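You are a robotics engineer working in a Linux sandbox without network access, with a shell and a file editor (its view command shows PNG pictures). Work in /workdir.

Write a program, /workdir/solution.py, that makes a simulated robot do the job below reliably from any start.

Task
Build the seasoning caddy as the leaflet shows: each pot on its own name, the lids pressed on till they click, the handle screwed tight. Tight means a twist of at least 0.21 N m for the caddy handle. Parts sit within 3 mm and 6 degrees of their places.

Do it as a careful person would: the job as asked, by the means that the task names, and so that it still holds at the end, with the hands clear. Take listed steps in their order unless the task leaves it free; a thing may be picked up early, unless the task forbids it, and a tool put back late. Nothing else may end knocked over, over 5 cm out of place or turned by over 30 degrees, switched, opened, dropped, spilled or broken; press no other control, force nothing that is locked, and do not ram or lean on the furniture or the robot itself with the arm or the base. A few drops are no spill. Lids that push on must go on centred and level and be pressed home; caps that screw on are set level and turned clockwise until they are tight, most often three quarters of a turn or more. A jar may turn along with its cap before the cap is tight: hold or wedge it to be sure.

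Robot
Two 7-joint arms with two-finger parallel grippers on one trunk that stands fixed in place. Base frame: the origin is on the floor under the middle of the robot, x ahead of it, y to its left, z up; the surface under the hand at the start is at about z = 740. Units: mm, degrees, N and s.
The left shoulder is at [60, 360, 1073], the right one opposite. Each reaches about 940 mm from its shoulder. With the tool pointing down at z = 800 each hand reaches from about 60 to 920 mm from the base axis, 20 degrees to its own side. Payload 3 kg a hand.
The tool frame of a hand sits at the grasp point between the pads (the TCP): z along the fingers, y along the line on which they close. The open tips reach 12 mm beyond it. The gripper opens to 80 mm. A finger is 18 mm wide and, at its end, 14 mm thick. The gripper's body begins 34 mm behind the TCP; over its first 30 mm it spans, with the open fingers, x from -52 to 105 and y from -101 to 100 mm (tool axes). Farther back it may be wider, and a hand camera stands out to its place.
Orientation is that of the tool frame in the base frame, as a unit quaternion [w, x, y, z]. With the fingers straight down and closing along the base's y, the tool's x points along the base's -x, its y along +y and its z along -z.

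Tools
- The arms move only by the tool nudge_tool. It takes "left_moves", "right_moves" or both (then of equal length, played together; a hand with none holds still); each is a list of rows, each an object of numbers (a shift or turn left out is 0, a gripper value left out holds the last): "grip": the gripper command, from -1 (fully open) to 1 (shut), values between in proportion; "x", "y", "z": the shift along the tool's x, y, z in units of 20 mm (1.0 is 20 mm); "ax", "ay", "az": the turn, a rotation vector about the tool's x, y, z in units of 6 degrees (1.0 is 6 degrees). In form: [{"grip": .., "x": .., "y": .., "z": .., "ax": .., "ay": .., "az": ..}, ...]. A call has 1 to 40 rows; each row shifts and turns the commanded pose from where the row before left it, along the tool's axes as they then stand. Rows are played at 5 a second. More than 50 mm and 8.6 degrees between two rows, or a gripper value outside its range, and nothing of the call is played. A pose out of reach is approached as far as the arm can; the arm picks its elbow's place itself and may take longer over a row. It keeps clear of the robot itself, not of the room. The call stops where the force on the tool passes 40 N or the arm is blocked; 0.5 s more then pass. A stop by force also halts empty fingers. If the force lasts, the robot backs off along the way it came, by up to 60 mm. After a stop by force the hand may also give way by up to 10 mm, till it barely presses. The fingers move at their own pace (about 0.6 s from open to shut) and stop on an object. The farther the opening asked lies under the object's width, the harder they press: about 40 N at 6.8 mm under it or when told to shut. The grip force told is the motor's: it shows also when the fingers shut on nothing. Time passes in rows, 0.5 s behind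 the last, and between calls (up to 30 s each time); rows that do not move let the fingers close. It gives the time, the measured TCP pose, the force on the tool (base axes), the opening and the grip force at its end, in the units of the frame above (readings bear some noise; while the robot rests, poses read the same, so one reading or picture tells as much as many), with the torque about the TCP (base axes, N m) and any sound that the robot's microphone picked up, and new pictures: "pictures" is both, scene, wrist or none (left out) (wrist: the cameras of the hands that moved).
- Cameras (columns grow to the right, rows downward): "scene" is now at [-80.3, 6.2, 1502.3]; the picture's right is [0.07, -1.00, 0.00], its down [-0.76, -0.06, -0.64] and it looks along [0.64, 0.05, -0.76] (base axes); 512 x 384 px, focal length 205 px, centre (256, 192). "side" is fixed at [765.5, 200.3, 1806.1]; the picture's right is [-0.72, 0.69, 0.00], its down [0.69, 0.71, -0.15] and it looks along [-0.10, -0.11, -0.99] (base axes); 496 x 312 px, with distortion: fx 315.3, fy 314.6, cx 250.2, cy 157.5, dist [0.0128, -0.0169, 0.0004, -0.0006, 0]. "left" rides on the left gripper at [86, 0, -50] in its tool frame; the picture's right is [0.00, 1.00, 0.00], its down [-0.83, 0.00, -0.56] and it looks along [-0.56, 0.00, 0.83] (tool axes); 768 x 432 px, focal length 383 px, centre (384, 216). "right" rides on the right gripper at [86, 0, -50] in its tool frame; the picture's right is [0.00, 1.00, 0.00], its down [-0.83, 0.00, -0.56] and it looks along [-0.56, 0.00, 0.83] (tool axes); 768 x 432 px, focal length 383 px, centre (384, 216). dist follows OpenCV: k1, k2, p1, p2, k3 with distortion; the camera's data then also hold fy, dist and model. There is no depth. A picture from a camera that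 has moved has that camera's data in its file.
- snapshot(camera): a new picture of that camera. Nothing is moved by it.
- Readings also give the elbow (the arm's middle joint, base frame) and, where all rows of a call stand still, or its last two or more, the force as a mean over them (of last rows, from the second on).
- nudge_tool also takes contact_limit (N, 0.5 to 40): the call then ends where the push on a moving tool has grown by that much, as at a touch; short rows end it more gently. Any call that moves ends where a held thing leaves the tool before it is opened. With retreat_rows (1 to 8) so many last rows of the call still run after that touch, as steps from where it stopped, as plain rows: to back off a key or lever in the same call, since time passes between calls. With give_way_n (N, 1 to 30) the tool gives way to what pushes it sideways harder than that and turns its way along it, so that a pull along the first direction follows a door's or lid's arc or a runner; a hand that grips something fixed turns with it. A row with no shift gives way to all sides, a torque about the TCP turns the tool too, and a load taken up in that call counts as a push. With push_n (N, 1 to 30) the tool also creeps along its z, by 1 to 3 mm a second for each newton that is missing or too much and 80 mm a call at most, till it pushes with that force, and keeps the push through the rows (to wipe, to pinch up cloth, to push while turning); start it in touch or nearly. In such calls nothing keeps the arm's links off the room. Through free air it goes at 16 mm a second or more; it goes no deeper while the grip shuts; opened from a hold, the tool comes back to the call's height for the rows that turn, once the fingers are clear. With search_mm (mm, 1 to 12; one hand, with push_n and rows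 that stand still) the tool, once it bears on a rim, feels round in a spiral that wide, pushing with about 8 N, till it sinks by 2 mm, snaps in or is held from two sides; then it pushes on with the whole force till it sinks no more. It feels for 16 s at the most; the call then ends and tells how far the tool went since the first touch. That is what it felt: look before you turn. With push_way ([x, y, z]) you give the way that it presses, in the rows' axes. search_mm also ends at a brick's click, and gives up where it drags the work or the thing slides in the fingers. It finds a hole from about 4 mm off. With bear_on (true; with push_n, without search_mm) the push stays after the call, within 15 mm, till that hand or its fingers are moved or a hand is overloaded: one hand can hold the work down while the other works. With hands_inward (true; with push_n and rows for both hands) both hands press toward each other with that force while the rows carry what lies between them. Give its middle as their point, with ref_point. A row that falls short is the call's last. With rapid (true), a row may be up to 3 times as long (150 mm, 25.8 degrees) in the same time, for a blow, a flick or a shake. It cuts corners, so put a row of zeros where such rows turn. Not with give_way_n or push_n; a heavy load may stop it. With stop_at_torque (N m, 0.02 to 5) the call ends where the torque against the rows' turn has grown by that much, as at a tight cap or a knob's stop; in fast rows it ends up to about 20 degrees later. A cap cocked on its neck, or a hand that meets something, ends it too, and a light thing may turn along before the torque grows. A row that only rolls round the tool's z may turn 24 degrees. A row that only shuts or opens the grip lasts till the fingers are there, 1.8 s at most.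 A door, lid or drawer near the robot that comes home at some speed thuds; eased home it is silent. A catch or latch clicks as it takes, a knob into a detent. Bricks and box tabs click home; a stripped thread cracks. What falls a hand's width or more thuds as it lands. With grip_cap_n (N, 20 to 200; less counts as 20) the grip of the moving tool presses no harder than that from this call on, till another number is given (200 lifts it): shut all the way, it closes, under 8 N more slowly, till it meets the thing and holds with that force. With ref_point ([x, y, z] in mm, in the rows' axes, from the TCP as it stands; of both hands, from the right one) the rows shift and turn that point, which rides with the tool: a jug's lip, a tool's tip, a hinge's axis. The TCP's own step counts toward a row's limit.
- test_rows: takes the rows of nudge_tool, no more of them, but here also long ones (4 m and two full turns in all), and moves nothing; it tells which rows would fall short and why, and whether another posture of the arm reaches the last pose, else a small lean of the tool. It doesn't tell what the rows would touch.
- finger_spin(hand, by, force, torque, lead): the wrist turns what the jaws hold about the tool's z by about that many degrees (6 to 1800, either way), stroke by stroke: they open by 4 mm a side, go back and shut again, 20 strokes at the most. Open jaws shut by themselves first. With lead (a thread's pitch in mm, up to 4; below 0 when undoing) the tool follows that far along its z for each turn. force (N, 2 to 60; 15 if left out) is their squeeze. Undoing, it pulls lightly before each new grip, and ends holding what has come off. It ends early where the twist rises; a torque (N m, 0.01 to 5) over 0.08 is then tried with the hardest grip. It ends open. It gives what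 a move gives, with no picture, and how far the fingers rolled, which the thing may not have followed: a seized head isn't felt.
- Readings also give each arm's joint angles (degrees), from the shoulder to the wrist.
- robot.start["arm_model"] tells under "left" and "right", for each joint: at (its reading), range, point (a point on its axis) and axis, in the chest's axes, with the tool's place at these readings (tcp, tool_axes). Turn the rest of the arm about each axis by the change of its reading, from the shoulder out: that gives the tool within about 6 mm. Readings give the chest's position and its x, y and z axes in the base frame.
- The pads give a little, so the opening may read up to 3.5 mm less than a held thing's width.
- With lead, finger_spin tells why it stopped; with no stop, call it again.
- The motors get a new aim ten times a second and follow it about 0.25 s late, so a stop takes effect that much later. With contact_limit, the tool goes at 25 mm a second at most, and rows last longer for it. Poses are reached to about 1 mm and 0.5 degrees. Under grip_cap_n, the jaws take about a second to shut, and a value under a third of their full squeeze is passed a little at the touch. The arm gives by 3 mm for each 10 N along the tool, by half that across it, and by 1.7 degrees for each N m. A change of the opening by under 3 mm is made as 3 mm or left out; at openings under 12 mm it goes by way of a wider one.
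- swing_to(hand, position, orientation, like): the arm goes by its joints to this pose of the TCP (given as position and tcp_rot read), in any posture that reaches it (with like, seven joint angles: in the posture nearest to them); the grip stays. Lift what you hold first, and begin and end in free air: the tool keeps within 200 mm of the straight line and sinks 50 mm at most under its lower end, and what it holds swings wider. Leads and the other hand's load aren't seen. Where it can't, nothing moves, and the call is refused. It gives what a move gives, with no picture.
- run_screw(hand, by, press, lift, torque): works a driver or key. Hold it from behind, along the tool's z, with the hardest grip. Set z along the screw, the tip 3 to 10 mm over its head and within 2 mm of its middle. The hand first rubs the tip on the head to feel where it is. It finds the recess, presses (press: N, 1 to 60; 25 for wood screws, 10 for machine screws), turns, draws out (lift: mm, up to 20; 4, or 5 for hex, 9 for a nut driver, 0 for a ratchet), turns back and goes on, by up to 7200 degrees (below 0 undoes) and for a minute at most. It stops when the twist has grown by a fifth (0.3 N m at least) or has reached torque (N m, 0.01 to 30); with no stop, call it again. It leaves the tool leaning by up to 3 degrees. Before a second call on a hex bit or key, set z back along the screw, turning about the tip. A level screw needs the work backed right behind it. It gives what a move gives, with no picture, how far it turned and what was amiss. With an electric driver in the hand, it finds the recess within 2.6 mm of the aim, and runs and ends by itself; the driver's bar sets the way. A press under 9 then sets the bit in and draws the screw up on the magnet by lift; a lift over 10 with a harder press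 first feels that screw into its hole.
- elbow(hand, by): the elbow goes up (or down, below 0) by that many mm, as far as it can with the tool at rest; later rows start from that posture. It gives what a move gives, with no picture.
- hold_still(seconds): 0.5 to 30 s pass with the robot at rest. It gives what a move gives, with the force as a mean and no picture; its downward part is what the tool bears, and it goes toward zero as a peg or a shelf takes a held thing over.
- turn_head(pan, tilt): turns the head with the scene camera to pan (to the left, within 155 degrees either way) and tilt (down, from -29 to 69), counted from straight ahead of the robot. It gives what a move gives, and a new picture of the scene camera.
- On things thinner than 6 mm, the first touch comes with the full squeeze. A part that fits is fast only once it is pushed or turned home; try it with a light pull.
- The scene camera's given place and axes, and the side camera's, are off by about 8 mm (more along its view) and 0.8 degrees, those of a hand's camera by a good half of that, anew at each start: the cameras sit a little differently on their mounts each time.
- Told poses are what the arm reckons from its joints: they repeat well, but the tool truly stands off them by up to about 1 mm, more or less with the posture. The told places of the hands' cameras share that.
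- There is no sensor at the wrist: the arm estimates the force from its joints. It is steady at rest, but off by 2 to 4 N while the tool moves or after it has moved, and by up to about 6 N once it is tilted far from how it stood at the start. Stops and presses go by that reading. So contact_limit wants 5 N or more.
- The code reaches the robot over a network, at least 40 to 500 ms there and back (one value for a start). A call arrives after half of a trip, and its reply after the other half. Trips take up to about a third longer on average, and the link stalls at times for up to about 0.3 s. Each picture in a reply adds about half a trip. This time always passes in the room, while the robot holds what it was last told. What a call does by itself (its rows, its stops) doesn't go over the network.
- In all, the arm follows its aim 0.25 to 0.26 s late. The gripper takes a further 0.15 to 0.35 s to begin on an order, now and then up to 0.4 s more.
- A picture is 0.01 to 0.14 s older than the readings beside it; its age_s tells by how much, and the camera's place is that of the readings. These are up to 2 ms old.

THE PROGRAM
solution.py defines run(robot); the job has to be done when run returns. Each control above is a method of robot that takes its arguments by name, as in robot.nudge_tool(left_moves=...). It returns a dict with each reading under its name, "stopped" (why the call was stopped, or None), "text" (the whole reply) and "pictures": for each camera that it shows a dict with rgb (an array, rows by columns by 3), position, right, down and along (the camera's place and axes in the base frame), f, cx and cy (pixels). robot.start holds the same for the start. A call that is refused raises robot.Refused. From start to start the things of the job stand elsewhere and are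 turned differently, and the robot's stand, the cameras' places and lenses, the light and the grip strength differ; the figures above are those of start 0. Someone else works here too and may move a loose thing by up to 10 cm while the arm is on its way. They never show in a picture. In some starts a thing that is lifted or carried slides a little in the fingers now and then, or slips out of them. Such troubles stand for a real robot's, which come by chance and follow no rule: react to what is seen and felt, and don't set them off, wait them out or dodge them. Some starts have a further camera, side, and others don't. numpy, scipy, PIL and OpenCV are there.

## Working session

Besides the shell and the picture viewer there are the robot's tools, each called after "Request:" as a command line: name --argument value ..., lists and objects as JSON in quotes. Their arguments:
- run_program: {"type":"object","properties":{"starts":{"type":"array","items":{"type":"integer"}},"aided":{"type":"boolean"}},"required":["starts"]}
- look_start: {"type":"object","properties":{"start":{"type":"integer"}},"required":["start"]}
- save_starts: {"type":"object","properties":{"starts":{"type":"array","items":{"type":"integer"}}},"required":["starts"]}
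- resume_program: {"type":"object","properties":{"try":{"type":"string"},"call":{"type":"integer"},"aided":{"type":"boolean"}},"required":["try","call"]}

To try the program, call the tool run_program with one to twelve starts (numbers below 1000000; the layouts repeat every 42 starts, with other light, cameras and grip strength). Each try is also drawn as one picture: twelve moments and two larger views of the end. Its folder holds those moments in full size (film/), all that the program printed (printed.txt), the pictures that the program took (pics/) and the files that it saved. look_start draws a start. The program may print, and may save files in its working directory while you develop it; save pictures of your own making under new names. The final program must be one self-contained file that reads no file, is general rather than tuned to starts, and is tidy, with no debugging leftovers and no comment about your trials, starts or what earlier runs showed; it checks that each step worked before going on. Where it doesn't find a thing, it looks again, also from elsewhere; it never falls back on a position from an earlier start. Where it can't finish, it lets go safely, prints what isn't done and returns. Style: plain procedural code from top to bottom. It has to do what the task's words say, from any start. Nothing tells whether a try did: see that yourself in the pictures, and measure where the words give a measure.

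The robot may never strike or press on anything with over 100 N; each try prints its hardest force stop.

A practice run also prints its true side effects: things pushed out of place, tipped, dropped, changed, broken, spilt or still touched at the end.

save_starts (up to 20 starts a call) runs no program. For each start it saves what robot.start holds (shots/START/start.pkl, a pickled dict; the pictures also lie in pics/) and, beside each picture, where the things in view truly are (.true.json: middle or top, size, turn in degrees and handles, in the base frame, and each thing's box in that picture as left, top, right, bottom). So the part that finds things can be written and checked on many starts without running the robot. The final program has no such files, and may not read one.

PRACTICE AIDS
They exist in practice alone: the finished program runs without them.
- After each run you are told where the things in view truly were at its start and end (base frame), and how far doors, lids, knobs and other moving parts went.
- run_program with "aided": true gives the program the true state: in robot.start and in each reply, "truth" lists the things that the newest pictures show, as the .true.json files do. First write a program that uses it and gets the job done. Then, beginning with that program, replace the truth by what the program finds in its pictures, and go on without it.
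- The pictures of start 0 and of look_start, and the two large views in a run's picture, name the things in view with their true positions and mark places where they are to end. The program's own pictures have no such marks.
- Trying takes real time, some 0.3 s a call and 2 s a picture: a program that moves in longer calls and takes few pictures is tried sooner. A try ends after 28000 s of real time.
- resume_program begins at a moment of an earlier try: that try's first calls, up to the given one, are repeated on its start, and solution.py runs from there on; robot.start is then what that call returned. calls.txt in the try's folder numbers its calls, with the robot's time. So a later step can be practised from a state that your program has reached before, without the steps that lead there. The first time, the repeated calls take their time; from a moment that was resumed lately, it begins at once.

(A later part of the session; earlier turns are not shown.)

```bash
cd /workdir; cat dev/p3_motion.py
```

```text
# ---------------------------------------------------------------- moving

PALM = skin(SOLIDS["palm"])
SWING_HEIGHT = 990.0


def command(control, **arguments):
    reply = getattr(link["robot"], control)(**arguments)
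    link["readings"] = reply
    heard = str(reply.get("heard", ""))
    link["clicks"] += "snap" in heard or "click" in heard
    return reply


def reading(hand, name):
    return link["readings"][f"{hand}_{name}"]


def tool(hand):
    w, x, y, z = reading(hand, "tcp_rot")
    frame = pose(reading(hand, "position"))
    frame[:3, :3] = Rotation.from_quat([x, y, z, w]).as_matrix()
    return frame


def from_shoulder(hand, frame):
    """From the arm's shoulder to where the tool's axis meets the wrist."""
    return frame[:3, 3] - 207 * frame[:3, 2] - SHOULDER[hand]


def posture(hand, frame):
    """Joint angles for a tool pose with the elbow straight up, and the distance from shoulder
    to wrist, which is 719 for the straight arm."""
    line, along = from_shoulder(hand, frame), frame[:3, 2]
    forearm = line
    for _ in range(5):
        offset = unit(forearm - (forearm @ along) * along)
        wrist = line - 88 * offset
        reach = np.linalg.norm(wrist)
        slope = np.arccos(np.clip((reach ** 2 + 47600) / (786 * reach), -1, 1)) + 0.21
        across = unit(np.cross((0, 0, 1), wrist))
        forearm = np.cos(slope) * unit(wrist) + np.sin(slope) * np.cross(across, unit(wrist))
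    upper = wrist - 384 * forearm + 82.5 * np.cross(across, forearm)
    shoulder = heading((upper[2], upper @ np.cross(across, (0, 0, 1)))) - 14.6
    descent = heading((forearm @ np.cross(across, (0, 0, 1)), -forearm[2]))
    roll = heading((along @ np.cross(across, forearm), along @ across))
    twist = heading((-offset @ frame[:3, 0], -offset @ frame[:3, 1])) * SIDE[hand]
    return np.array([-heading(wrist) * SIDE[hand], shoulder, 0, descent + 90 - shoulder,
                     -roll * SIDE[hand], np.degrees(np.arccos(forearm @ along)),
                     (twist + 225) % 360 - 225]), reach


def coordinates(hand, frame):
    """x, y, z, yaw, pitch, roll of a tool pose, the yaw counted within the wrist's range."""
    upright = Rotation.from_matrix(frame[:3, :3] @ np.diag([-1.0, 1, -1]))
    yaw, pitch, roll = upright.as_euler("ZYX", degrees=True)
    middle = heading(from_shoulder(hand, frame)) - 45 * SIDE[hand]
    return np.r_[frame[:3, 3], (yaw - middle + 180) % 360 - 180 + middle, -pitch, roll]


def path(hand, start, goal, stride, turn):
    """Tool poses from start to goal, about stride mm and turn degrees apart. The line bends
    toward the shoulder where the arm would not reach."""
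    first, last = coordinates(hand, start), coordinates(hand, goal)
    change = last - first
    count = int(max(np.linalg.norm(change[:3]) / stride, np.linalg.norm(change[3:]) / turn)) + 1
    poses = [tool_pose(place[:3], *place[3:]) for place in np.linspace(first, last, count + 1)]
    reaches = np.array([posture(hand, frame)[1] for frame in poses])
    excess = (reaches - max(708, reaches[0], reaches[-1])).clip(0)
    return [shifted(frame, *(-by * unit(from_shoulder(hand, frame)[:2])))
            for frame, by in zip(poses, excess)]


def play(hand, poses, **limits):
    """Take the steps between these poses, from wherever the tool has been told to be."""
    steps = [step_between(*pair) / (20, 20, 20, 6, 6, 6) for pair in zip(poses, poses[1:])]
    rows = [dict(zip(("x", "y", "z", "ax", "ay", "az"), step.tolist())) for step in steps]
    return command("nudge_tool", **{hand + "_moves": rows}, **limits)["stopped"]


def move(hand, goal, stride=32.0, turn=7.5, **limits):
    """Take the tool straight to a pose. Gives the reason if it was stopped on the way."""
    poses = path(hand, arms[hand]["aim"], goal, stride, turn)
    for first in range(0, len(poses) - 1, 40):
        leg = poses[first:first + 41]
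        stopped = play(hand, leg, **limits)
        miss = step_between(leg[-1], tool(hand))
        if stopped or abs(miss).max() > 8:
            arms[hand]["aim"] = tool(hand)
            return stopped or "out of reach"
    arms[hand]["aim"] = goal @ small_step(miss * (0.4 if np.linalg.norm(miss[:3]) < 2 else 1))
    return None


def move_exactly(hand, goal):
    for _ in range(3):
        move(hand, goal, 20)
        miss = step_between(goal, tool(hand))
        if np.linalg.norm(miss[:3]) < 0.35 and np.linalg.norm(miss[3:]) < 0.15:
            break


def rise(hand, by, stride=15.0):
    move(hand, shifted(arms[hand]["aim"], z=by), stride)


def set_fingers(hand, opening, **limits):
    command("nudge_tool", **{hand + "_moves": [{"grip": 1 - opening / 40}]}, **limits)


def swing(hand, goal):
    """Turn the tool in free air by the joints, into the posture with the elbow up."""
    x, y, z, w = Rotation.from_matrix(goal[:3, :3]).as_quat()
    try:
        stopped = command("swing_to", hand=hand, position=goal[:3, 3].tolist(),
                          orientation=[w, x, y, z], like=posture(hand, goal)[0].tolist())["stopped"]
    except link["robot"].Refused as refusal:
        stopped = str(refusal)
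    arms[hand]["aim"] = tool(hand)
    return stopped


def elbow_astray(hand):
    """Has the elbow swung out sideways about the line from the shoulder to the wrist?"""
    upper_arm = np.subtract(reading(hand, "elbow"), SHOULDER[hand])
    line = unit(from_shoulder(hand, tool(hand)))
    return abs(unit(upper_arm - (upper_arm @ line) * line) @ unit(np.cross((0, 0, 1), line))) > 0.35


def hand_points(opening, held=None):
    """Surface points of the hand, and of a part that it holds, in the tool frame."""
    points = [PALM, skin(finger_solids(opening))]
    if held:
        points.append(transform(held.pose, skin(SOLIDS[kind(held.name)])))
    return np.vstack(points)


def others(*names):
    return {name: frame for name, frame in things.items() if name not in names}


def at_height(frame, z):
    return shifted(frame, z=z - frame[2, 3])


def pass_over(hand, goal):
    """Go up, across and down to a pose, just high enough to clear everything."""
    arm = arms[hand]
    points = hand_points(reading(hand, "finger_gap"), arm["held"])
    scene = others("left wall", "right wall", arm["held"] and arm["held"].name)
    start = arm["aim"]
    swept = np.vstack([transform(at_height(frame, 0), points)
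                       for frame in path(hand, start, goal, 25, 12)])
    spare = 10 if arm["held"] else 0  # what is held may slide down
    height = max(start[2, 3], goal[2, 3], TABLE + 80 + spare - swept[:, 2].min())
    while height < 1120 and distance(swept + (0, 0, height - spare), scene).min() < 9:
        height += 5
    for waypoint in (at_height(start, height), at_height(goal, height), goal):
        if abs(step_between(arm["aim"], waypoint)).max() > 1.5:
            if move(hand, waypoint, 25 if arm["held"] else 32):
                return False
    return True


def go_to(hand, goal):
    """Reach a pose. Steep leans are begun and ended by the joints, or the elbow would stray."""
    start = arms[hand]["aim"]
    if lean(start) > 40 or (elbow_astray(hand) and not arms[hand]["held"]):
        high = at_height(start, max(start[2, 3], SWING_HEIGHT))
        upright = tool_pose(high[:3, 3], heading(from_shoulder(hand, high)))
        if move(hand, high, 25) or swing(hand, upright if lean(start) > 40 else high):
            return False
    if lean(goal) > 40:
        high = at_height(goal, SWING_HEIGHT)
        level = shifted(arms[hand]["aim"], *(high[:3, 3] - arms[hand]["aim"][:3, 3]))
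        if not pass_over(hand, level) or swing(hand, high):
            return False
    return pass_over(hand, goal)


def park(hand):
    arm, goal = arms[hand], tool_pose((400, 400 * SIDE[hand], 1075), 0, -10)
    if not arm["parked"] and not move(hand, at_height(arm["aim"], max(arm["aim"][2, 3], SWING_HEIGHT))):
        arm["parked"] = not swing(hand, goal) or go_to(hand, goal)


def travel(hand, goal):
    """Go to a pose with the other arm out of the way. False if something stopped the arm."""
    park(OTHER[hand])
    arms[hand]["parked"] = False
    return go_to(hand, goal)


def look(hand):
    picture = link["robot"].snapshot(camera=hand)["pictures"][hand]
    return make_view(hand, picture, tool(hand), reading(hand, "finger_gap"))


# ---------------------------------------------------------------- planning

# The pitches at which a part is gripped to be fitted, stood up, and moved as it lies.
PITCHES = {"plate": (0, 6, 12, 18), "pot": (0, 10, 20, 30), "lid": (0, 10, 20, 30),
           "handle": (0, 6, 12)}
STAND_UP, LYING = (66, 78), (66, 78, 90, 102, 114)


def grasp(grip, spin, pitch):
    """The tool's pose in the frame of a part that it holds."""
    across = tool_pose((0, 0, grip.height), spin, pitch)
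    return across @ pose((0, 0, -18), 90) if grip.endwise else across


def above_table(frame, opening):
    """The tool pose, raised if the finger tips would be under the table's top."""
    tips = np.array([[x, side * (opening / 2 + 12), 12] for x in (-8, 8) for side in (1, -1)])
    return shifted(frame, z=max(0.0, TABLE - transform(frame, tips)[:, 2].min()))


def posture_cost(hand, frame):
    """How awkward a tool pose is for an arm; infinite if it is out of its range."""
    if lean(frame) > 80 or frame[1, 3] * SIDE[hand] < -240:
        return np.inf
    (*_, roll, bend, twist), reach = posture(hand, frame)
    if lean(frame) < 4 and bend > 2:
        bend = max(bend, 25)  # a nearly straight wrist drives the elbow out only if the tool leans
    if not (240 < reach < 714 and abs(roll) < 115 and 20 < bend < 150 and abs(twist + 45) < 142):
        return np.inf
    return (lean(frame) / 2 + min(lean(frame), 40) ** 2 / 60 + max(0, reach - 670) ** 2 / 60
            + max(0, 40 - bend) ** 2 / 20 + (abs(twist) + abs(roll)) / 30)


def hand_places(hand, name, frame, grip, pitch, opening, scene):
    """The best places at which the hand has room on a part at a pose."""
    if name == "plate":
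        spins = range(45, 360, 90)
    elif lying(frame):
        spins = heading(frame[2, :2]) + np.add.outer((0, 180), (-24, -12, 0, 12, 24)).ravel()
    else:
        spins = range(0, 360, 15)
    poses = {spin: above_table(frame @ grasp(grip, spin, pitch), opening) for spin in spins}
    scene = {other: place for other, place in scene.items() if other != name and (
        kind(other) in ("wall", "leaflet") or np.linalg.norm((place - frame)[:2, 3]) < 380)}
    points, places = hand_points(opening), []
    for cost, spin in sorted((posture_cost(hand, poses[spin]), spin) for spin in spins):
        if cost == np.inf or sum(place.cost <= cost for place in places) >= 2:
            break
        placed = transform(poses[spin], points)
        palm = placed[:len(PALM)]
        room = min(distance(placed, scene).min(), palm[:, 2].min() - TABLE - 14)
        if room < 1.5 or distance(palm, {name: frame}).min() < 1:
            continue
        rows, columns = np.rint((placed[placed[:, 2] < TABLE + 15, :2] - MAP[0, 0]) / CELL).T
        wood = map_coordinates(layer("wood", 12), [rows, columns], order=0).max(initial=0.45)
        askew = abs(poses[spin][2, 1]) if lying(frame) else 0
        failures = sum(abs(step_between(miss, poses[spin])).max() < 10 for miss in missed)
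        cost += max(0, 12 - room) ** 2 / 4 + 120 * (wood - 0.45) + 60 * askew + 15 * failures
        places.append(Place(cost, spin, coordinates(hand, poses[spin])[3], lean(poses[spin])))
    return sorted(places)[:2]


def picks(name, pitches, scene):
    """Hand, grip, pitch and the best places for every way of taking a part where it is."""
    grips = GRIPS[kind(name)][:None if lying(things[name]) else 1]
    signed = {sign * pitch for pitch in pitches for sign in (1, -1)}
    for hand, grip, pitch in product(SIDE, grips, signed):
        if abs(pitch) == 90 or not grip.endwise:
            places = hand_places(hand, name, things[name], grip, pitch, grip.opening, scene)
            if places:
                yield hand, grip, pitch, places


def carries(name, targets, pitches):
    """Ways to carry a part to one of some places, cheapest first; the first place is the best."""
    if name == "plate" and things[name][2, 3] < TABLE + 4:
        pitches = [0]  # a plate flat on the table is held by the very tips of upright fingers
    ways = []
    for hand, grip, pitch, places in picks(name, pitches, things):
        for rank, target in enumerate(targets):
            drops = hand_places(hand, name, target, grip, pitch, grip.width + 10, things)
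            for start, end in product(places, drops):
                sweep = abs(start.yaw - end.yaw) * min(start.lean, end.lean) / 100
                ways.append(Way(rank + start.cost + end.cost + sweep, hand, grip, pitch,
                                start.spin, target, end.spin))
    return sorted(ways, key=lambda way: way.cost)


def cheapest(ways):
    return min((way.cost for way in ways), default=np.inf)


def ways_to_seat(name):
    return [] if lying(things[name]) else carries(name, [seat(name)], PITCHES[kind(name)])


def free_spots(name, size):
    """Some places on the bare table with this much room around them, the handiest first."""
    bare = (layer("table", 3) + layer("red", 3) > 0.6).astype(np.uint8)
    room = cv2.distanceTransform(bare, cv2.DIST_L2, 5)[::8, ::8].ravel() * CELL
    spots = MAP[::8, ::8].reshape(-1, 2)
    points = np.c_[spots, np.full(len(spots), TABLE + 3)]
    room = np.minimum(room, distance(points, others(name))) - size
    from_caddy = np.linalg.norm(spots - things["base"][:2, 3], axis=1)
    detour = from_caddy + np.linalg.norm(spots - things[name][:2, 3], axis=1)
    cost = (detour / 4 + abs(spots[:, 0] - 540) / 2 + abs(spots[:, 1]) / 3
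            + 2 * (50 - room).clip(0) + 2 * (190 + size - from_caddy).clip(0))
    chosen = []
    for index in np.argsort(cost):
        if room[index] > 10 and all(np.linalg.norm(spots[index] - spot) > 70 for spot in chosen):
            chosen.append(spots[index])
            if len(chosen) == 10:
                break
    return [pose((*spot, TABLE)) for spot in chosen]


def ways_to_lay_down(name):
    """Carries that leave a lying part lying, with its top toward the robot."""
    resting = pose((-58, 0, 12), pitch=-87.7) if name == "handle" else pose((-35, 0, 27), pitch=-90)
    targets = [spot @ pose(yaw=yaw) @ resting for spot in free_spots(name, 75) for yaw in (135, 225)]
    return carries(name, targets, LYING)


def ways_to_pass_on(name, limit):
    """Carries to a place on the table from where a part gets to its seat at less than some cost."""
    size = {"plate": 120, "pot": 45, "lid": 35, "handle": 35}[kind(name)]
    source, targets = things[name], []
    for spot in free_spots(name, size):
        things[name] = spot
        if cheapest(ways_to_seat(name)) < limit:
            targets.append(spot)
    things[name] = source
    if lying(source):
        return carries(name, targets, STAND_UP) or ways_to_lay_down(name)
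    return carries(name, targets, PITCHES[kind(name)])
```

```bash
cd /workdir; cat dev/p4_steps.py
```

```text
# ---------------------------------------------------------------- looking around

FOUND = 0.68  # the least score of a pattern that counts


def seat(name):
    return things["base"] @ pose(SEATS[name])


def at_seat(name, frame):
    """Is this pose that of the part's seat, as nearly as the pictures can tell?"""
    miss = step_between(seat(name), frame)
    slack = 2 if name == "plate" else 6
    return np.linalg.norm(miss[:2]) < 5 and abs(miss[2]) < slack and tilt(frame) < slack


def leeway(name, frame):
    """How far the shifts and turns of a part that has been found may be off."""
    if lying(frame):
        return (0.5, 8, 8, 6, 0.05, 0.01) if name in POTS else (4, 8, 8, 4, 5, 0.01)
    return (8, 8, 8, 6, 6, 4) if name == "plate" else (8, 8, 0.3, 0.05, 0.05, 0.01)


def move_caddy(base):
    change = base @ np.linalg.inv(things["base"])
    for name in done | {"base"}:
        things[name] = change @ things[name]


def photograph_table(variant):
    """Pictures of the whole table from both hands; each variant takes them from other places."""
    dx, dy = ((0, 0), (-55, -25), (-20, -60))[variant % 3]
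    views = []
    for hand in sorted(SIDE, key=lambda hand: arms[hand]["parked"]):
        set_fingers(hand, 80)
        for x, y, pitch in ((460, 90, -8), (680, 110, 0), (675, 380, 0), (420, 360, -6)):
            travel(hand, tool_pose((x + dx, (y + dy) * SIDE[hand], 1075), 0, pitch))
            views.append(look(hand))
    seen.update(views=views, pixels={}, layers={}, count=seen.get("count", 0) + 1)


def guesses(name):
    """Scores and poses at which the survey may show a part, the likeliest first."""
    if name == "plate":
        yield find_plate(things)
    elif name == "handle":
        yield max(find_lying_handle(others("plate")), find_standing_handle(things),
                  key=lambda match: match[0])
    else:
        yield find_lid(things) if name in LIDS else find_standing_pot(name, things)
    step = next(step for step in STEPS if not done.issuperset(step))
    if name in step:
        yield from (find_in_seat(name, seat(part)) for part in step if part not in done)
    if name in POTS:
        yield from find_lying_pot(name, things)


def find_parts():
    """Find the parts that are not yet done. An outline has to bear out each doubtful guess."""
    missing = [name for name in PARTS if name not in done]
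    for name in missing:
        things.pop(name, None)
    for name in missing:
        for score, frame in guesses(name):
            if score < FOUND or distance(frame[:3, 3] + 3 * frame[:3, 2], others("base", *done)) < -2:
                continue
            on_caddy = frame[2, 3] > TABLE + 30
            spread = (8, 8, 6, 10, 10, 2) if on_caddy else leeway(name, frame)
            fitted, quality = measure(name, frame, seen["views"], things, spread)
            borne_out = quality > (0.65 if name in POTS and lying(frame) else 0.55)
            if borne_out or (score > 0.85 and name not in POTS and not on_caddy):
                things[name] = fitted if borne_out else frame
                break


def survey():
    photograph_table(seen["count"])
    former = things["base"]
    if not locate_caddy(seen["views"]):
        move_caddy((find_caddy(former) if "plate" in done else find_base())[1])
        if not locate_caddy(seen["views"]):
            move_caddy(former)
    find_parts()


def calibrate(hand):
    """Learn how the camera sits on the hand from pictures of the base taken all around."""
    shoulder = SHOULDER[hand][:2]
    line = things["base"][:2, 3] - shoulder
    span = np.linalg.norm(line)
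    sightings = []
    for reach, z, turn in ((min(span - 110, 680), 930, 0), (min(span, 730), 905, 80),
                           (min(span, 730), 905, 0), (min(span, 730), 905, -80)):
        travel(hand, tool_pose((*(shoulder + line / span * reach), z), heading(line) + turn))
        view = look(hand)
        frame, quality = measure("base", things["base"], [view], things, (8, 8, 8, 2, 2, 4), 16)
        if quality > 0.7:
            sightings.append((view["told"], np.linalg.inv(camera_pose(view)) @ frame))
    if len(sightings) < 3:
        return False

    def base_at(values):
        return things["base"] @ pose((values[6], values[7], 0), values[8])

    def residuals(values):
        misses = [step_between(base_at(values), told @ small_step(values[:6]) @ sighting)
                  for told, sighting in sightings]
        return np.r_[values[:6] / (20, 20, 20, 2, 2, 2), (np.array(misses) * (1, 1, 1, 2, 2, 3)).ravel()]

    fit = least_squares(residuals, np.zeros(9))
    if abs(fit.fun[6:]).max() > 2:
        return False
    arms[hand]["correction"] = small_step(fit.x[:6])
    things["base"] = base_at(fit.x)
    return True


def get_bearings():
    """Find the base, the leaflet and the walls, calibrate both cameras, find the parts."""
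    waiting = ["right", "left"]
    for variant in range(4):
        photograph_table(variant)
        find_walls()
        score, frame = find_leaflet()
        if score > 0.6:
            things["leaflet"] = frame
        score, frame = find_base()
        if score > 0.55:
            things["base"] = frame
            waiting = [hand for hand in waiting if not calibrate(hand)]
        if not waiting:
            seen.update(pixels={}, layers={})
            find_parts()
            return True
    return False


def locate_caddy(views):
    """Measure the caddy anew. False if it isn't within a few mm of where it was."""
    name = "plate" if "plate" in done else "base"
    frame, quality = measure(name, things[name], views, things, (8, 8, 0.05, 0.02, 0.02, 4))
    if quality > 0.5:
        x, y, *_, yaw = step_between(things[name], frame)
        move_caddy(things["base"] @ pose((x, y, 0), yaw))
    return quality > 0.5


# ---------------------------------------------------------------- picking and setting down

def holding(hand):
    held = arms[hand]["held"]
    return bool(held) and abs(reading(hand, "finger_gap") - held.width) < 4


def locate(hand, name, hold):
    """Measure a part from above its grasp. False if it isn't where it was."""
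    for _ in range(3):
        frame = things[name] @ hold
        lowest = transform(frame, hand_points(reading(hand, "finger_gap")))[:, 2].min()
        over = shifted(frame, z=max(125 if name == "plate" else 75, TABLE + 82 - lowest))
        if not travel(hand, over):
            return False
        views = [look(hand)]
        if lying(things[name]):
            sideways = over[:3, 1] * -np.sign(over[:3, 1] @ from_shoulder(hand, over))
            travel(hand, shifted(over, *(sideways * 70 + (0, 0, 10))))
            views.append(look(hand))
        frame, quality = measure(name, things[name], views, things, leeway(name, things[name]))
        if quality < 0.55:
            return False
        moved = np.linalg.norm(frame[:3, 3] - things[name][:3, 3])
        things[name] = frame
        if moved < 12:
            return travel(hand, at_height(frame @ hold, over[2, 3]))
    return False


def take_hold(name, way):
    """Come down on a part, feeling for anything in the way, and shut the fingers on it."""
    hand, grip, spin = way.hand, way.grip, way.pick_spin
    if name != "plate":
        things[name], spin = things[name] @ pose(yaw=spin), 0
    hold = grasp(grip, spin, way.pitch)
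    set_fingers(hand, grip.opening, grip_cap_n=200)
    missed.append(things[name] @ hold)
    if not locate(hand, name, hold):
        return False
    wanted = things[name] @ hold
    goal = above_table(wanted, grip.opening)
    to_table = goal[2, 3] > wanted[2, 3]
    move_exactly(hand, at_height(goal, arms[hand]["aim"][2, 3]))
    touched = move(hand, shifted(goal, z=10), 5, contact_limit=7)
    if not touched:
        touched = move(hand, shifted(goal, z=-2.5 * to_table), 1.2, contact_limit=5)
    if touched:
        rise(hand, 1)
    short = tool(hand)[2, 3] - wanted[2, 3]
    if short < 12.5 and (name == "plate" or tool(hand)[2, 3] - goal[2, 3] < 7):
        set_fingers(hand, 0)
        in_hand = np.linalg.inv(shifted(wanted, z=short)) @ things[name]
        arms[hand]["held"] = Held(name, in_hand, grip.width, spin)
    if holding(hand):
        missed.pop()
    else:
        let_go(hand, grip.opening)
    return holding(hand)


def measure_held(hand, view):
    """See how the part sits in the fingers now: it may have slid down in them. Of a pot, only
    a short arc of the rim shows."""
    held = arms[hand]["held"]
    former = view["tool"] @ held.pose
    spread = {"plate": (3, 3, 3, 3, 3, 1), "pot": (0.01, 1, 2, 0.01, 0.01, 0.01),
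              "lid": (2, 1, 1, 0.02, 0.15, 0.01), "handle": (2, 1, 0.4, 0.4, 4, 0.01)}
    fits = []
    for drop in (0, 4, 8, 12):
        frame, quality = measure(held.name, shifted(former, z=-drop), [view], {},
                                 spread[kind(held.name)], 4)
        if quality > (0.55 if held.name in POTS else 0.4):
            aside = np.linalg.norm((frame - former)[:2, 3])
            fits.append((quality - 0.04 * aside - 0.012 * drop, frame))
    if fits:
        frame = max(fits, key=lambda fit: fit[0])[1]
        arms[hand]["held"] = held._replace(pose=np.linalg.inv(view["tool"]) @ frame)


def pick(name, way):
    if not take_hold(name, way):
        return False
    rise(way.hand, 25, 5)
    if not holding(way.hand):
        let_go(way.hand, way.grip.opening)
    elif not lying(things[name]):
        measure_held(way.hand, look(way.hand))
    return holding(way.hand)


def let_go(hand, opening):
    """Open the fingers and draw back upward."""
    arms[hand]["held"] = None
    set_fingers(hand, opening)
    rise(hand, 45, 8)


def tool_for(hand, place, spin):
    """Tool pose that puts the held part at a place, with the hand turned by spin on it."""
    held = arms[hand]["held"]
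    return place @ pose(yaw=spin - held.spin) @ np.linalg.inv(held.pose)


def lower(hand, goal, start, spare):
    """Feel the way down from start mm over a pose to spare mm under it; gives the height left."""
    move_exactly(hand, shifted(goal, z=start))
    move(hand, shifted(goal, z=-spare), 2, contact_limit=6)
    return tool(hand)[2, 3] - goal[2, 3]


def release_gently(hand):
    """Lower what the hand holds till it bears on something, and let it go there."""
    held = arms[hand]["held"]
    if holding(hand):
        aim = arms[hand]["aim"]
        lowest = transform(aim, hand_points(held.width, held))[:, 2].min()
        move(hand, shifted(aim, z=TABLE - lowest - 8), 2.5, contact_limit=6)
        rise(hand, 1)
        set_fingers(hand, held.width + 4)
        things[held.name] = tool(hand) @ held.pose
    let_go(hand, 80 if held is None else min(80, max(held.width + 16, 50 * (held.name == "handle"))))


def set_down(hand, places):
    """Put the held part on the table, at the first (place, spin) that the arm gets to."""
    name, _, width, _ = arms[hand]["held"]
    for place, spin in places:
        above = shifted(above_table(tool_for(hand, place, spin), width), z=18)
        if holding(hand) and travel(hand, above) and holding(hand):
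            move_exactly(hand, above)
            release_gently(hand)
            things[name] = place
            return True
    release_gently(hand)
    return False


def pass_on(name, ways):
    """Bring a part to another place on the table."""
    if not ways or not pick(name, ways[0]):
        return False
    alike = [(way.target, way.drop_spin) for way in ways if way[1:5] == ways[0][1:5]]
    return set_down(ways[0].hand, alike[:6])


# ---------------------------------------------------------------- assembling

# Per part: height over its seat of the look before, height where feeling starts, height under
# which it has gone in, and the distance between tries.
ENTRY = {"plate": (85, 24, 6.0, 1.1), "pot": (92, 50, 21.0, 1.8), "lid": (60, 22, 5.5, 1.4),
         "handle": (80, 28, 8.0, 1.4)}
TIGHT = 0.21  # N m
HANDLE_LENGTH = 117


def take_aim(hand, name, spin):
    """From above the caddy, see the held part and its seat together. Gives the tool's goal."""
    over = shifted(tool_for(hand, seat(name), spin), z=ENTRY[kind(name)][0])
    if not (travel(hand, over) and holding(hand)):
        return None
    view = look(hand)
    measure_held(hand, view)
    things[name] = view["tool"] @ arms[hand]["held"].pose
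    if not locate_caddy([view]):
        return None
    place = seat(name)
    if name in LIDS:
        pot = POTS[LIDS.index(name)]
        rim, quality = measure(pot, seat(pot), [view], things, (0.6, 0.6, 0.3, 0.05, 0.05, 0.01), 1.5)
        if quality > 0.6:
            place[:2, 3] = rim[:2, 3]
    return tool_for(hand, place, spin)


def insert(hand, name, spin):
    """Lower the held part into its seat, trying round the aim where it meets a rim. A lid is
    in only when it has clicked."""
    _, start, inside, spacing = ENTRY[kind(name)]
    clicks = link["clicks"]
    for radius, bearings in ((0, [0]), (1, [0, 120, 240]), (0, [0]), (1, [60, 180, 300]),
                             (2, [30, 150, 270]), (2, [90, 210, 330])):
        goal = take_aim(hand, name, spin)
        if goal is None:
            return False
        move(hand, at_height(goal, arms[hand]["aim"][2, 3]))
        for bearing in bearings:
            trial = shifted(goal, *(pose(yaw=bearing)[:2, 0] * radius * spacing))
            left = lower(hand, trial, start, 0.5 if name == "handle" else 3)
            if not holding(hand):
                return False
            if left < inside and (name not in LIDS or press_home(hand, clicks)):
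                return True
    return False


def step_down(hand, by):
    """A small step of the commanded pose, which may lie inside what the tool presses on."""
    return play(hand, [shifted(arms[hand]["aim"], z=-z) for z in np.linspace(0, by, 4)])


def press_home(hand, clicks):
    """Press a lid step by step till it clicks, then take the pressure off."""
    for _ in range(18):
        if link["clicks"] > clicks or reading(hand, "contact_force")[2] > 37 or step_down(hand, 1.5):
            break
    for _ in range(4):
        push = reading(hand, "contact_force")[2]
        if push > 6:
            step_down(hand, 0.33 * (2 - push))
    arms[hand]["aim"] = tool(hand)
    return link["clicks"] > clicks


def turn_knob(hand, knob, pitch, yaws, squeeze):
    """Go to the first yaw, squeeze if told to, and turn on. Gives the moment at each further yaw.

    The knob draws the fingers round its true axis, and its given place is corrected by that.
    """
    poses = [tool_pose(knob, yaw, pitch) for yaw in yaws]
    set_fingers(hand, 44)
    move(hand, poses[0], turn=8.4)
    move_exactly(hand, poses[0])
    if squeeze:
        set_fingers(hand, 0, grip_cap_n=squeeze)
    first, moments = tool(hand), []
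    for start, goal in zip(poses, poses[1:]):
        play(hand, path(hand, start, goal, 30, 6))
        moments.append(reading(hand, "moment")[2])
    arms[hand]["aim"] = tool(hand)
    if squeeze:
        knob[:2] = (first + tool(hand))[:2, 3] / 2
    return moments


def feel_twist(hand, knob, pitch, ahead, squeeze):
    """The twist that the handle bears. Single moments are too noisy, so this is the mean over
    small steps with the fingers shut, less that with the fingers open."""
    yaws = ahead + np.arange(30, -25, -3)
    idle, loaded = (np.mean(turn_knob(hand, knob, pitch, yaws, force)[5:]) for force in (0, squeeze))
    return loaded - idle


def feel_top(hand, knob, pitch, ahead):
    """The height of the knob's top, by touching it with shut fingers."""
    set_fingers(hand, 44)
    move(hand, tool_pose(knob + (0, 0, 40), ahead, pitch), 10)
    set_fingers(hand, 0)
    lower(hand, tool_pose(knob + (0, 0, 20), ahead, pitch), 16, 0)
    top = transform(tool(hand), np.array([[-8, 0, 12], [8, 0, 12]]))[:, 2].min()
    move(hand, tool_pose(knob + (0, 0, 40), ahead, pitch), 10)
    return top


def screw_tight(hand):
    """Run the handle down its four turns of thread and tighten it; it must then sit on the plate.

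    The fingers' squeeze limits the twist: they slip at about 0.01 N m for each newton.
    """
    knob = transform(seat("handle"), np.array([0, 0, GRIPS["handle"][0].height + 2]))
    ahead = heading(from_shoulder(hand, tool(hand)))
    pitch = min(PITCHES["handle"], key=lambda pitch: max(
        posture_cost(hand, tool_pose(knob, ahead + yaw, pitch)) for yaw in (-35, 35)))
    sweep = 35 if pitch else 85
    twist = 0.0
    for angle, squeeze in ((1460, 34), (170, 40), (340, 40), (340, 40), (340, 40)):
        for _ in range(0, angle, 2 * sweep):
            turn_knob(hand, knob, pitch, (ahead + sweep, ahead - sweep), 24)
            if not holding(hand):
                return False
        twist = feel_twist(hand, knob, pitch, ahead, squeeze)
        if twist > TIGHT + 0.03:
            break
    else:
        return False
    if feel_top(hand, knob, pitch, ahead) < seat("handle")[2, 3] + HANDLE_LENGTH + 2.2:
        return True
    for _ in range(0, 500, 2 * sweep):  # it has jammed on the way down: free it for another go
        turn_knob(hand, knob, pitch, (ahead - sweep, ahead + sweep), 200)
    return False


def finish(hand, name):
    """Make the held part fast in its seat, let it go and look at it."""
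    if name in LIDS or (name == "handle" and screw_tight(hand)):
        fast.add(name)
    elif name != "handle":
        rise(hand, 1)
    let_go(hand, arms[hand]["held"].width + 11)
    rise(hand, 50 if name == "plate" else 30)
    view, things[name] = look(hand), seat(name)
    if name != "plate":
        locate_caddy([view])
    spread = (5, 5, 5, 3, 3, 2) if name == "plate" else (3, 3, 2, 0.3, 0.3, 0.01)
    things[name], quality = measure(name, seat(name), [view], things, spread, 4)
    return quality > 0.45 and tick_off(name)


def tick_off(name):
    """Count a part as done if it was seen in its seat and, where it has to be, is fast."""
    if name in things and at_seat(name, things[name]) and name in ["plate", *POTS, *fast]:
        things[name] = seat(name)
        done.add(name)
    return name in done


def fit_part(name):
    """One go at putting a part in its seat. False if the table has to be looked over again."""
    if name not in things or tick_off(name):
        return name in done
    ways = ways_to_seat(name)
    detours = ways_to_pass_on(name, cheapest(ways) - 70) if cheapest(ways) > 110 else []
    if detours or not ways:
        return pass_on(name, detours)
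    way = ways[0]
    if name == "handle" and at_seat(name, things[name]):
        return take_hold(name, way) and finish(way.hand, name)
    if not pick(name, way):
        return False
    source, spin = things[name], arms[way.hand]["held"].spin
    if insert(way.hand, name, way.drop_spin):
        return finish(way.hand, name)
    if holding(way.hand):
        missed.append(source @ grasp(way.grip, spin, way.pitch))
        set_down(way.hand, [(source, spin)])
    else:
        let_go(way.hand, way.grip.opening)
    return False


def handle_in_the_way(name):
    """Does the handle rest on this part, or lie too near the caddy to be gripped in the end?"""
    if name == "handle" or not {name, "handle"} <= set(things) or not lying(things["handle"]):
        return False
    axis = transform(things["handle"], np.c_[np.zeros((20, 2)), np.linspace(0, 117, 20)])
    axis[:, 2] = things[name][2, 3] + 2
    finished = {**things, **{part: seat(part) for part in ["plate"] + POTS + LIDS}}
    costs = [places[0].cost for *_, places in picks("handle", LYING, finished)]
    return distance(axis, {name: things[name]}).min() < 8 or min(costs, default=np.inf) > 45


def take_handiest_lid(name):
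    """The lids are all alike: give this name to the loose one that is the easiest to bring
    over, or to one that lies on the caddy."""
    def cost(lid):
        if things[lid][2, 3] > TABLE + 30:
            return np.linalg.norm((things[lid] - seat(name))[:2, 3]) - 1e3
        return cheapest(carries(lid, [seat(name)], PITCHES["lid"]))

    loose = [lid for lid in LIDS if lid in things and lid not in done]
    if loose:
        best = min(loose, key=cost)
        frame, former = things.pop(best), things.pop(name, None)
        things[name] = frame
        if former is not None:
            things[best] = former


def work_on(name):
    """Up to three goes at a part, with a new look at the table after each that fails."""
    for _ in range(3):
        if name in LIDS:
            take_handiest_lid(name)
        ways = ways_to_lay_down("handle") if handle_in_the_way(name) else []
        if (ways and not pass_on("handle", ways)) or not fit_part(name):
            survey()
        if name in done:
            return


def assemble():
    for step in STEPS:
        if "handle" in step:
            survey()
        for name in sorted(step, key=lambda name: -seat(name)[0, 3]) * 3:
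            if name not in done:
                work_on(name)
        if not done.issuperset(step):
            return


def run(robot):
    for record in (arms, things, done, fast, missed, seen):
        record.clear()
    link.update(robot=robot, readings=robot.start, clicks=0)
    for hand in SIDE:
        arms[hand] = {"aim": tool(hand), "correction": np.eye(4), "held": None, "parked": False}
    try:
        if get_bearings():
            assemble()
    except robot.Refused as refusal:
        print("The robot refused a call:", refusal)
    for hand in SIDE:
        if arms[hand]["held"]:
            release_gently(hand)
        park(hand)
    missing = [name for name in PARTS if name not in done]
    print("Not done: " + ", ".join(missing) if missing else "The caddy is built.")
```

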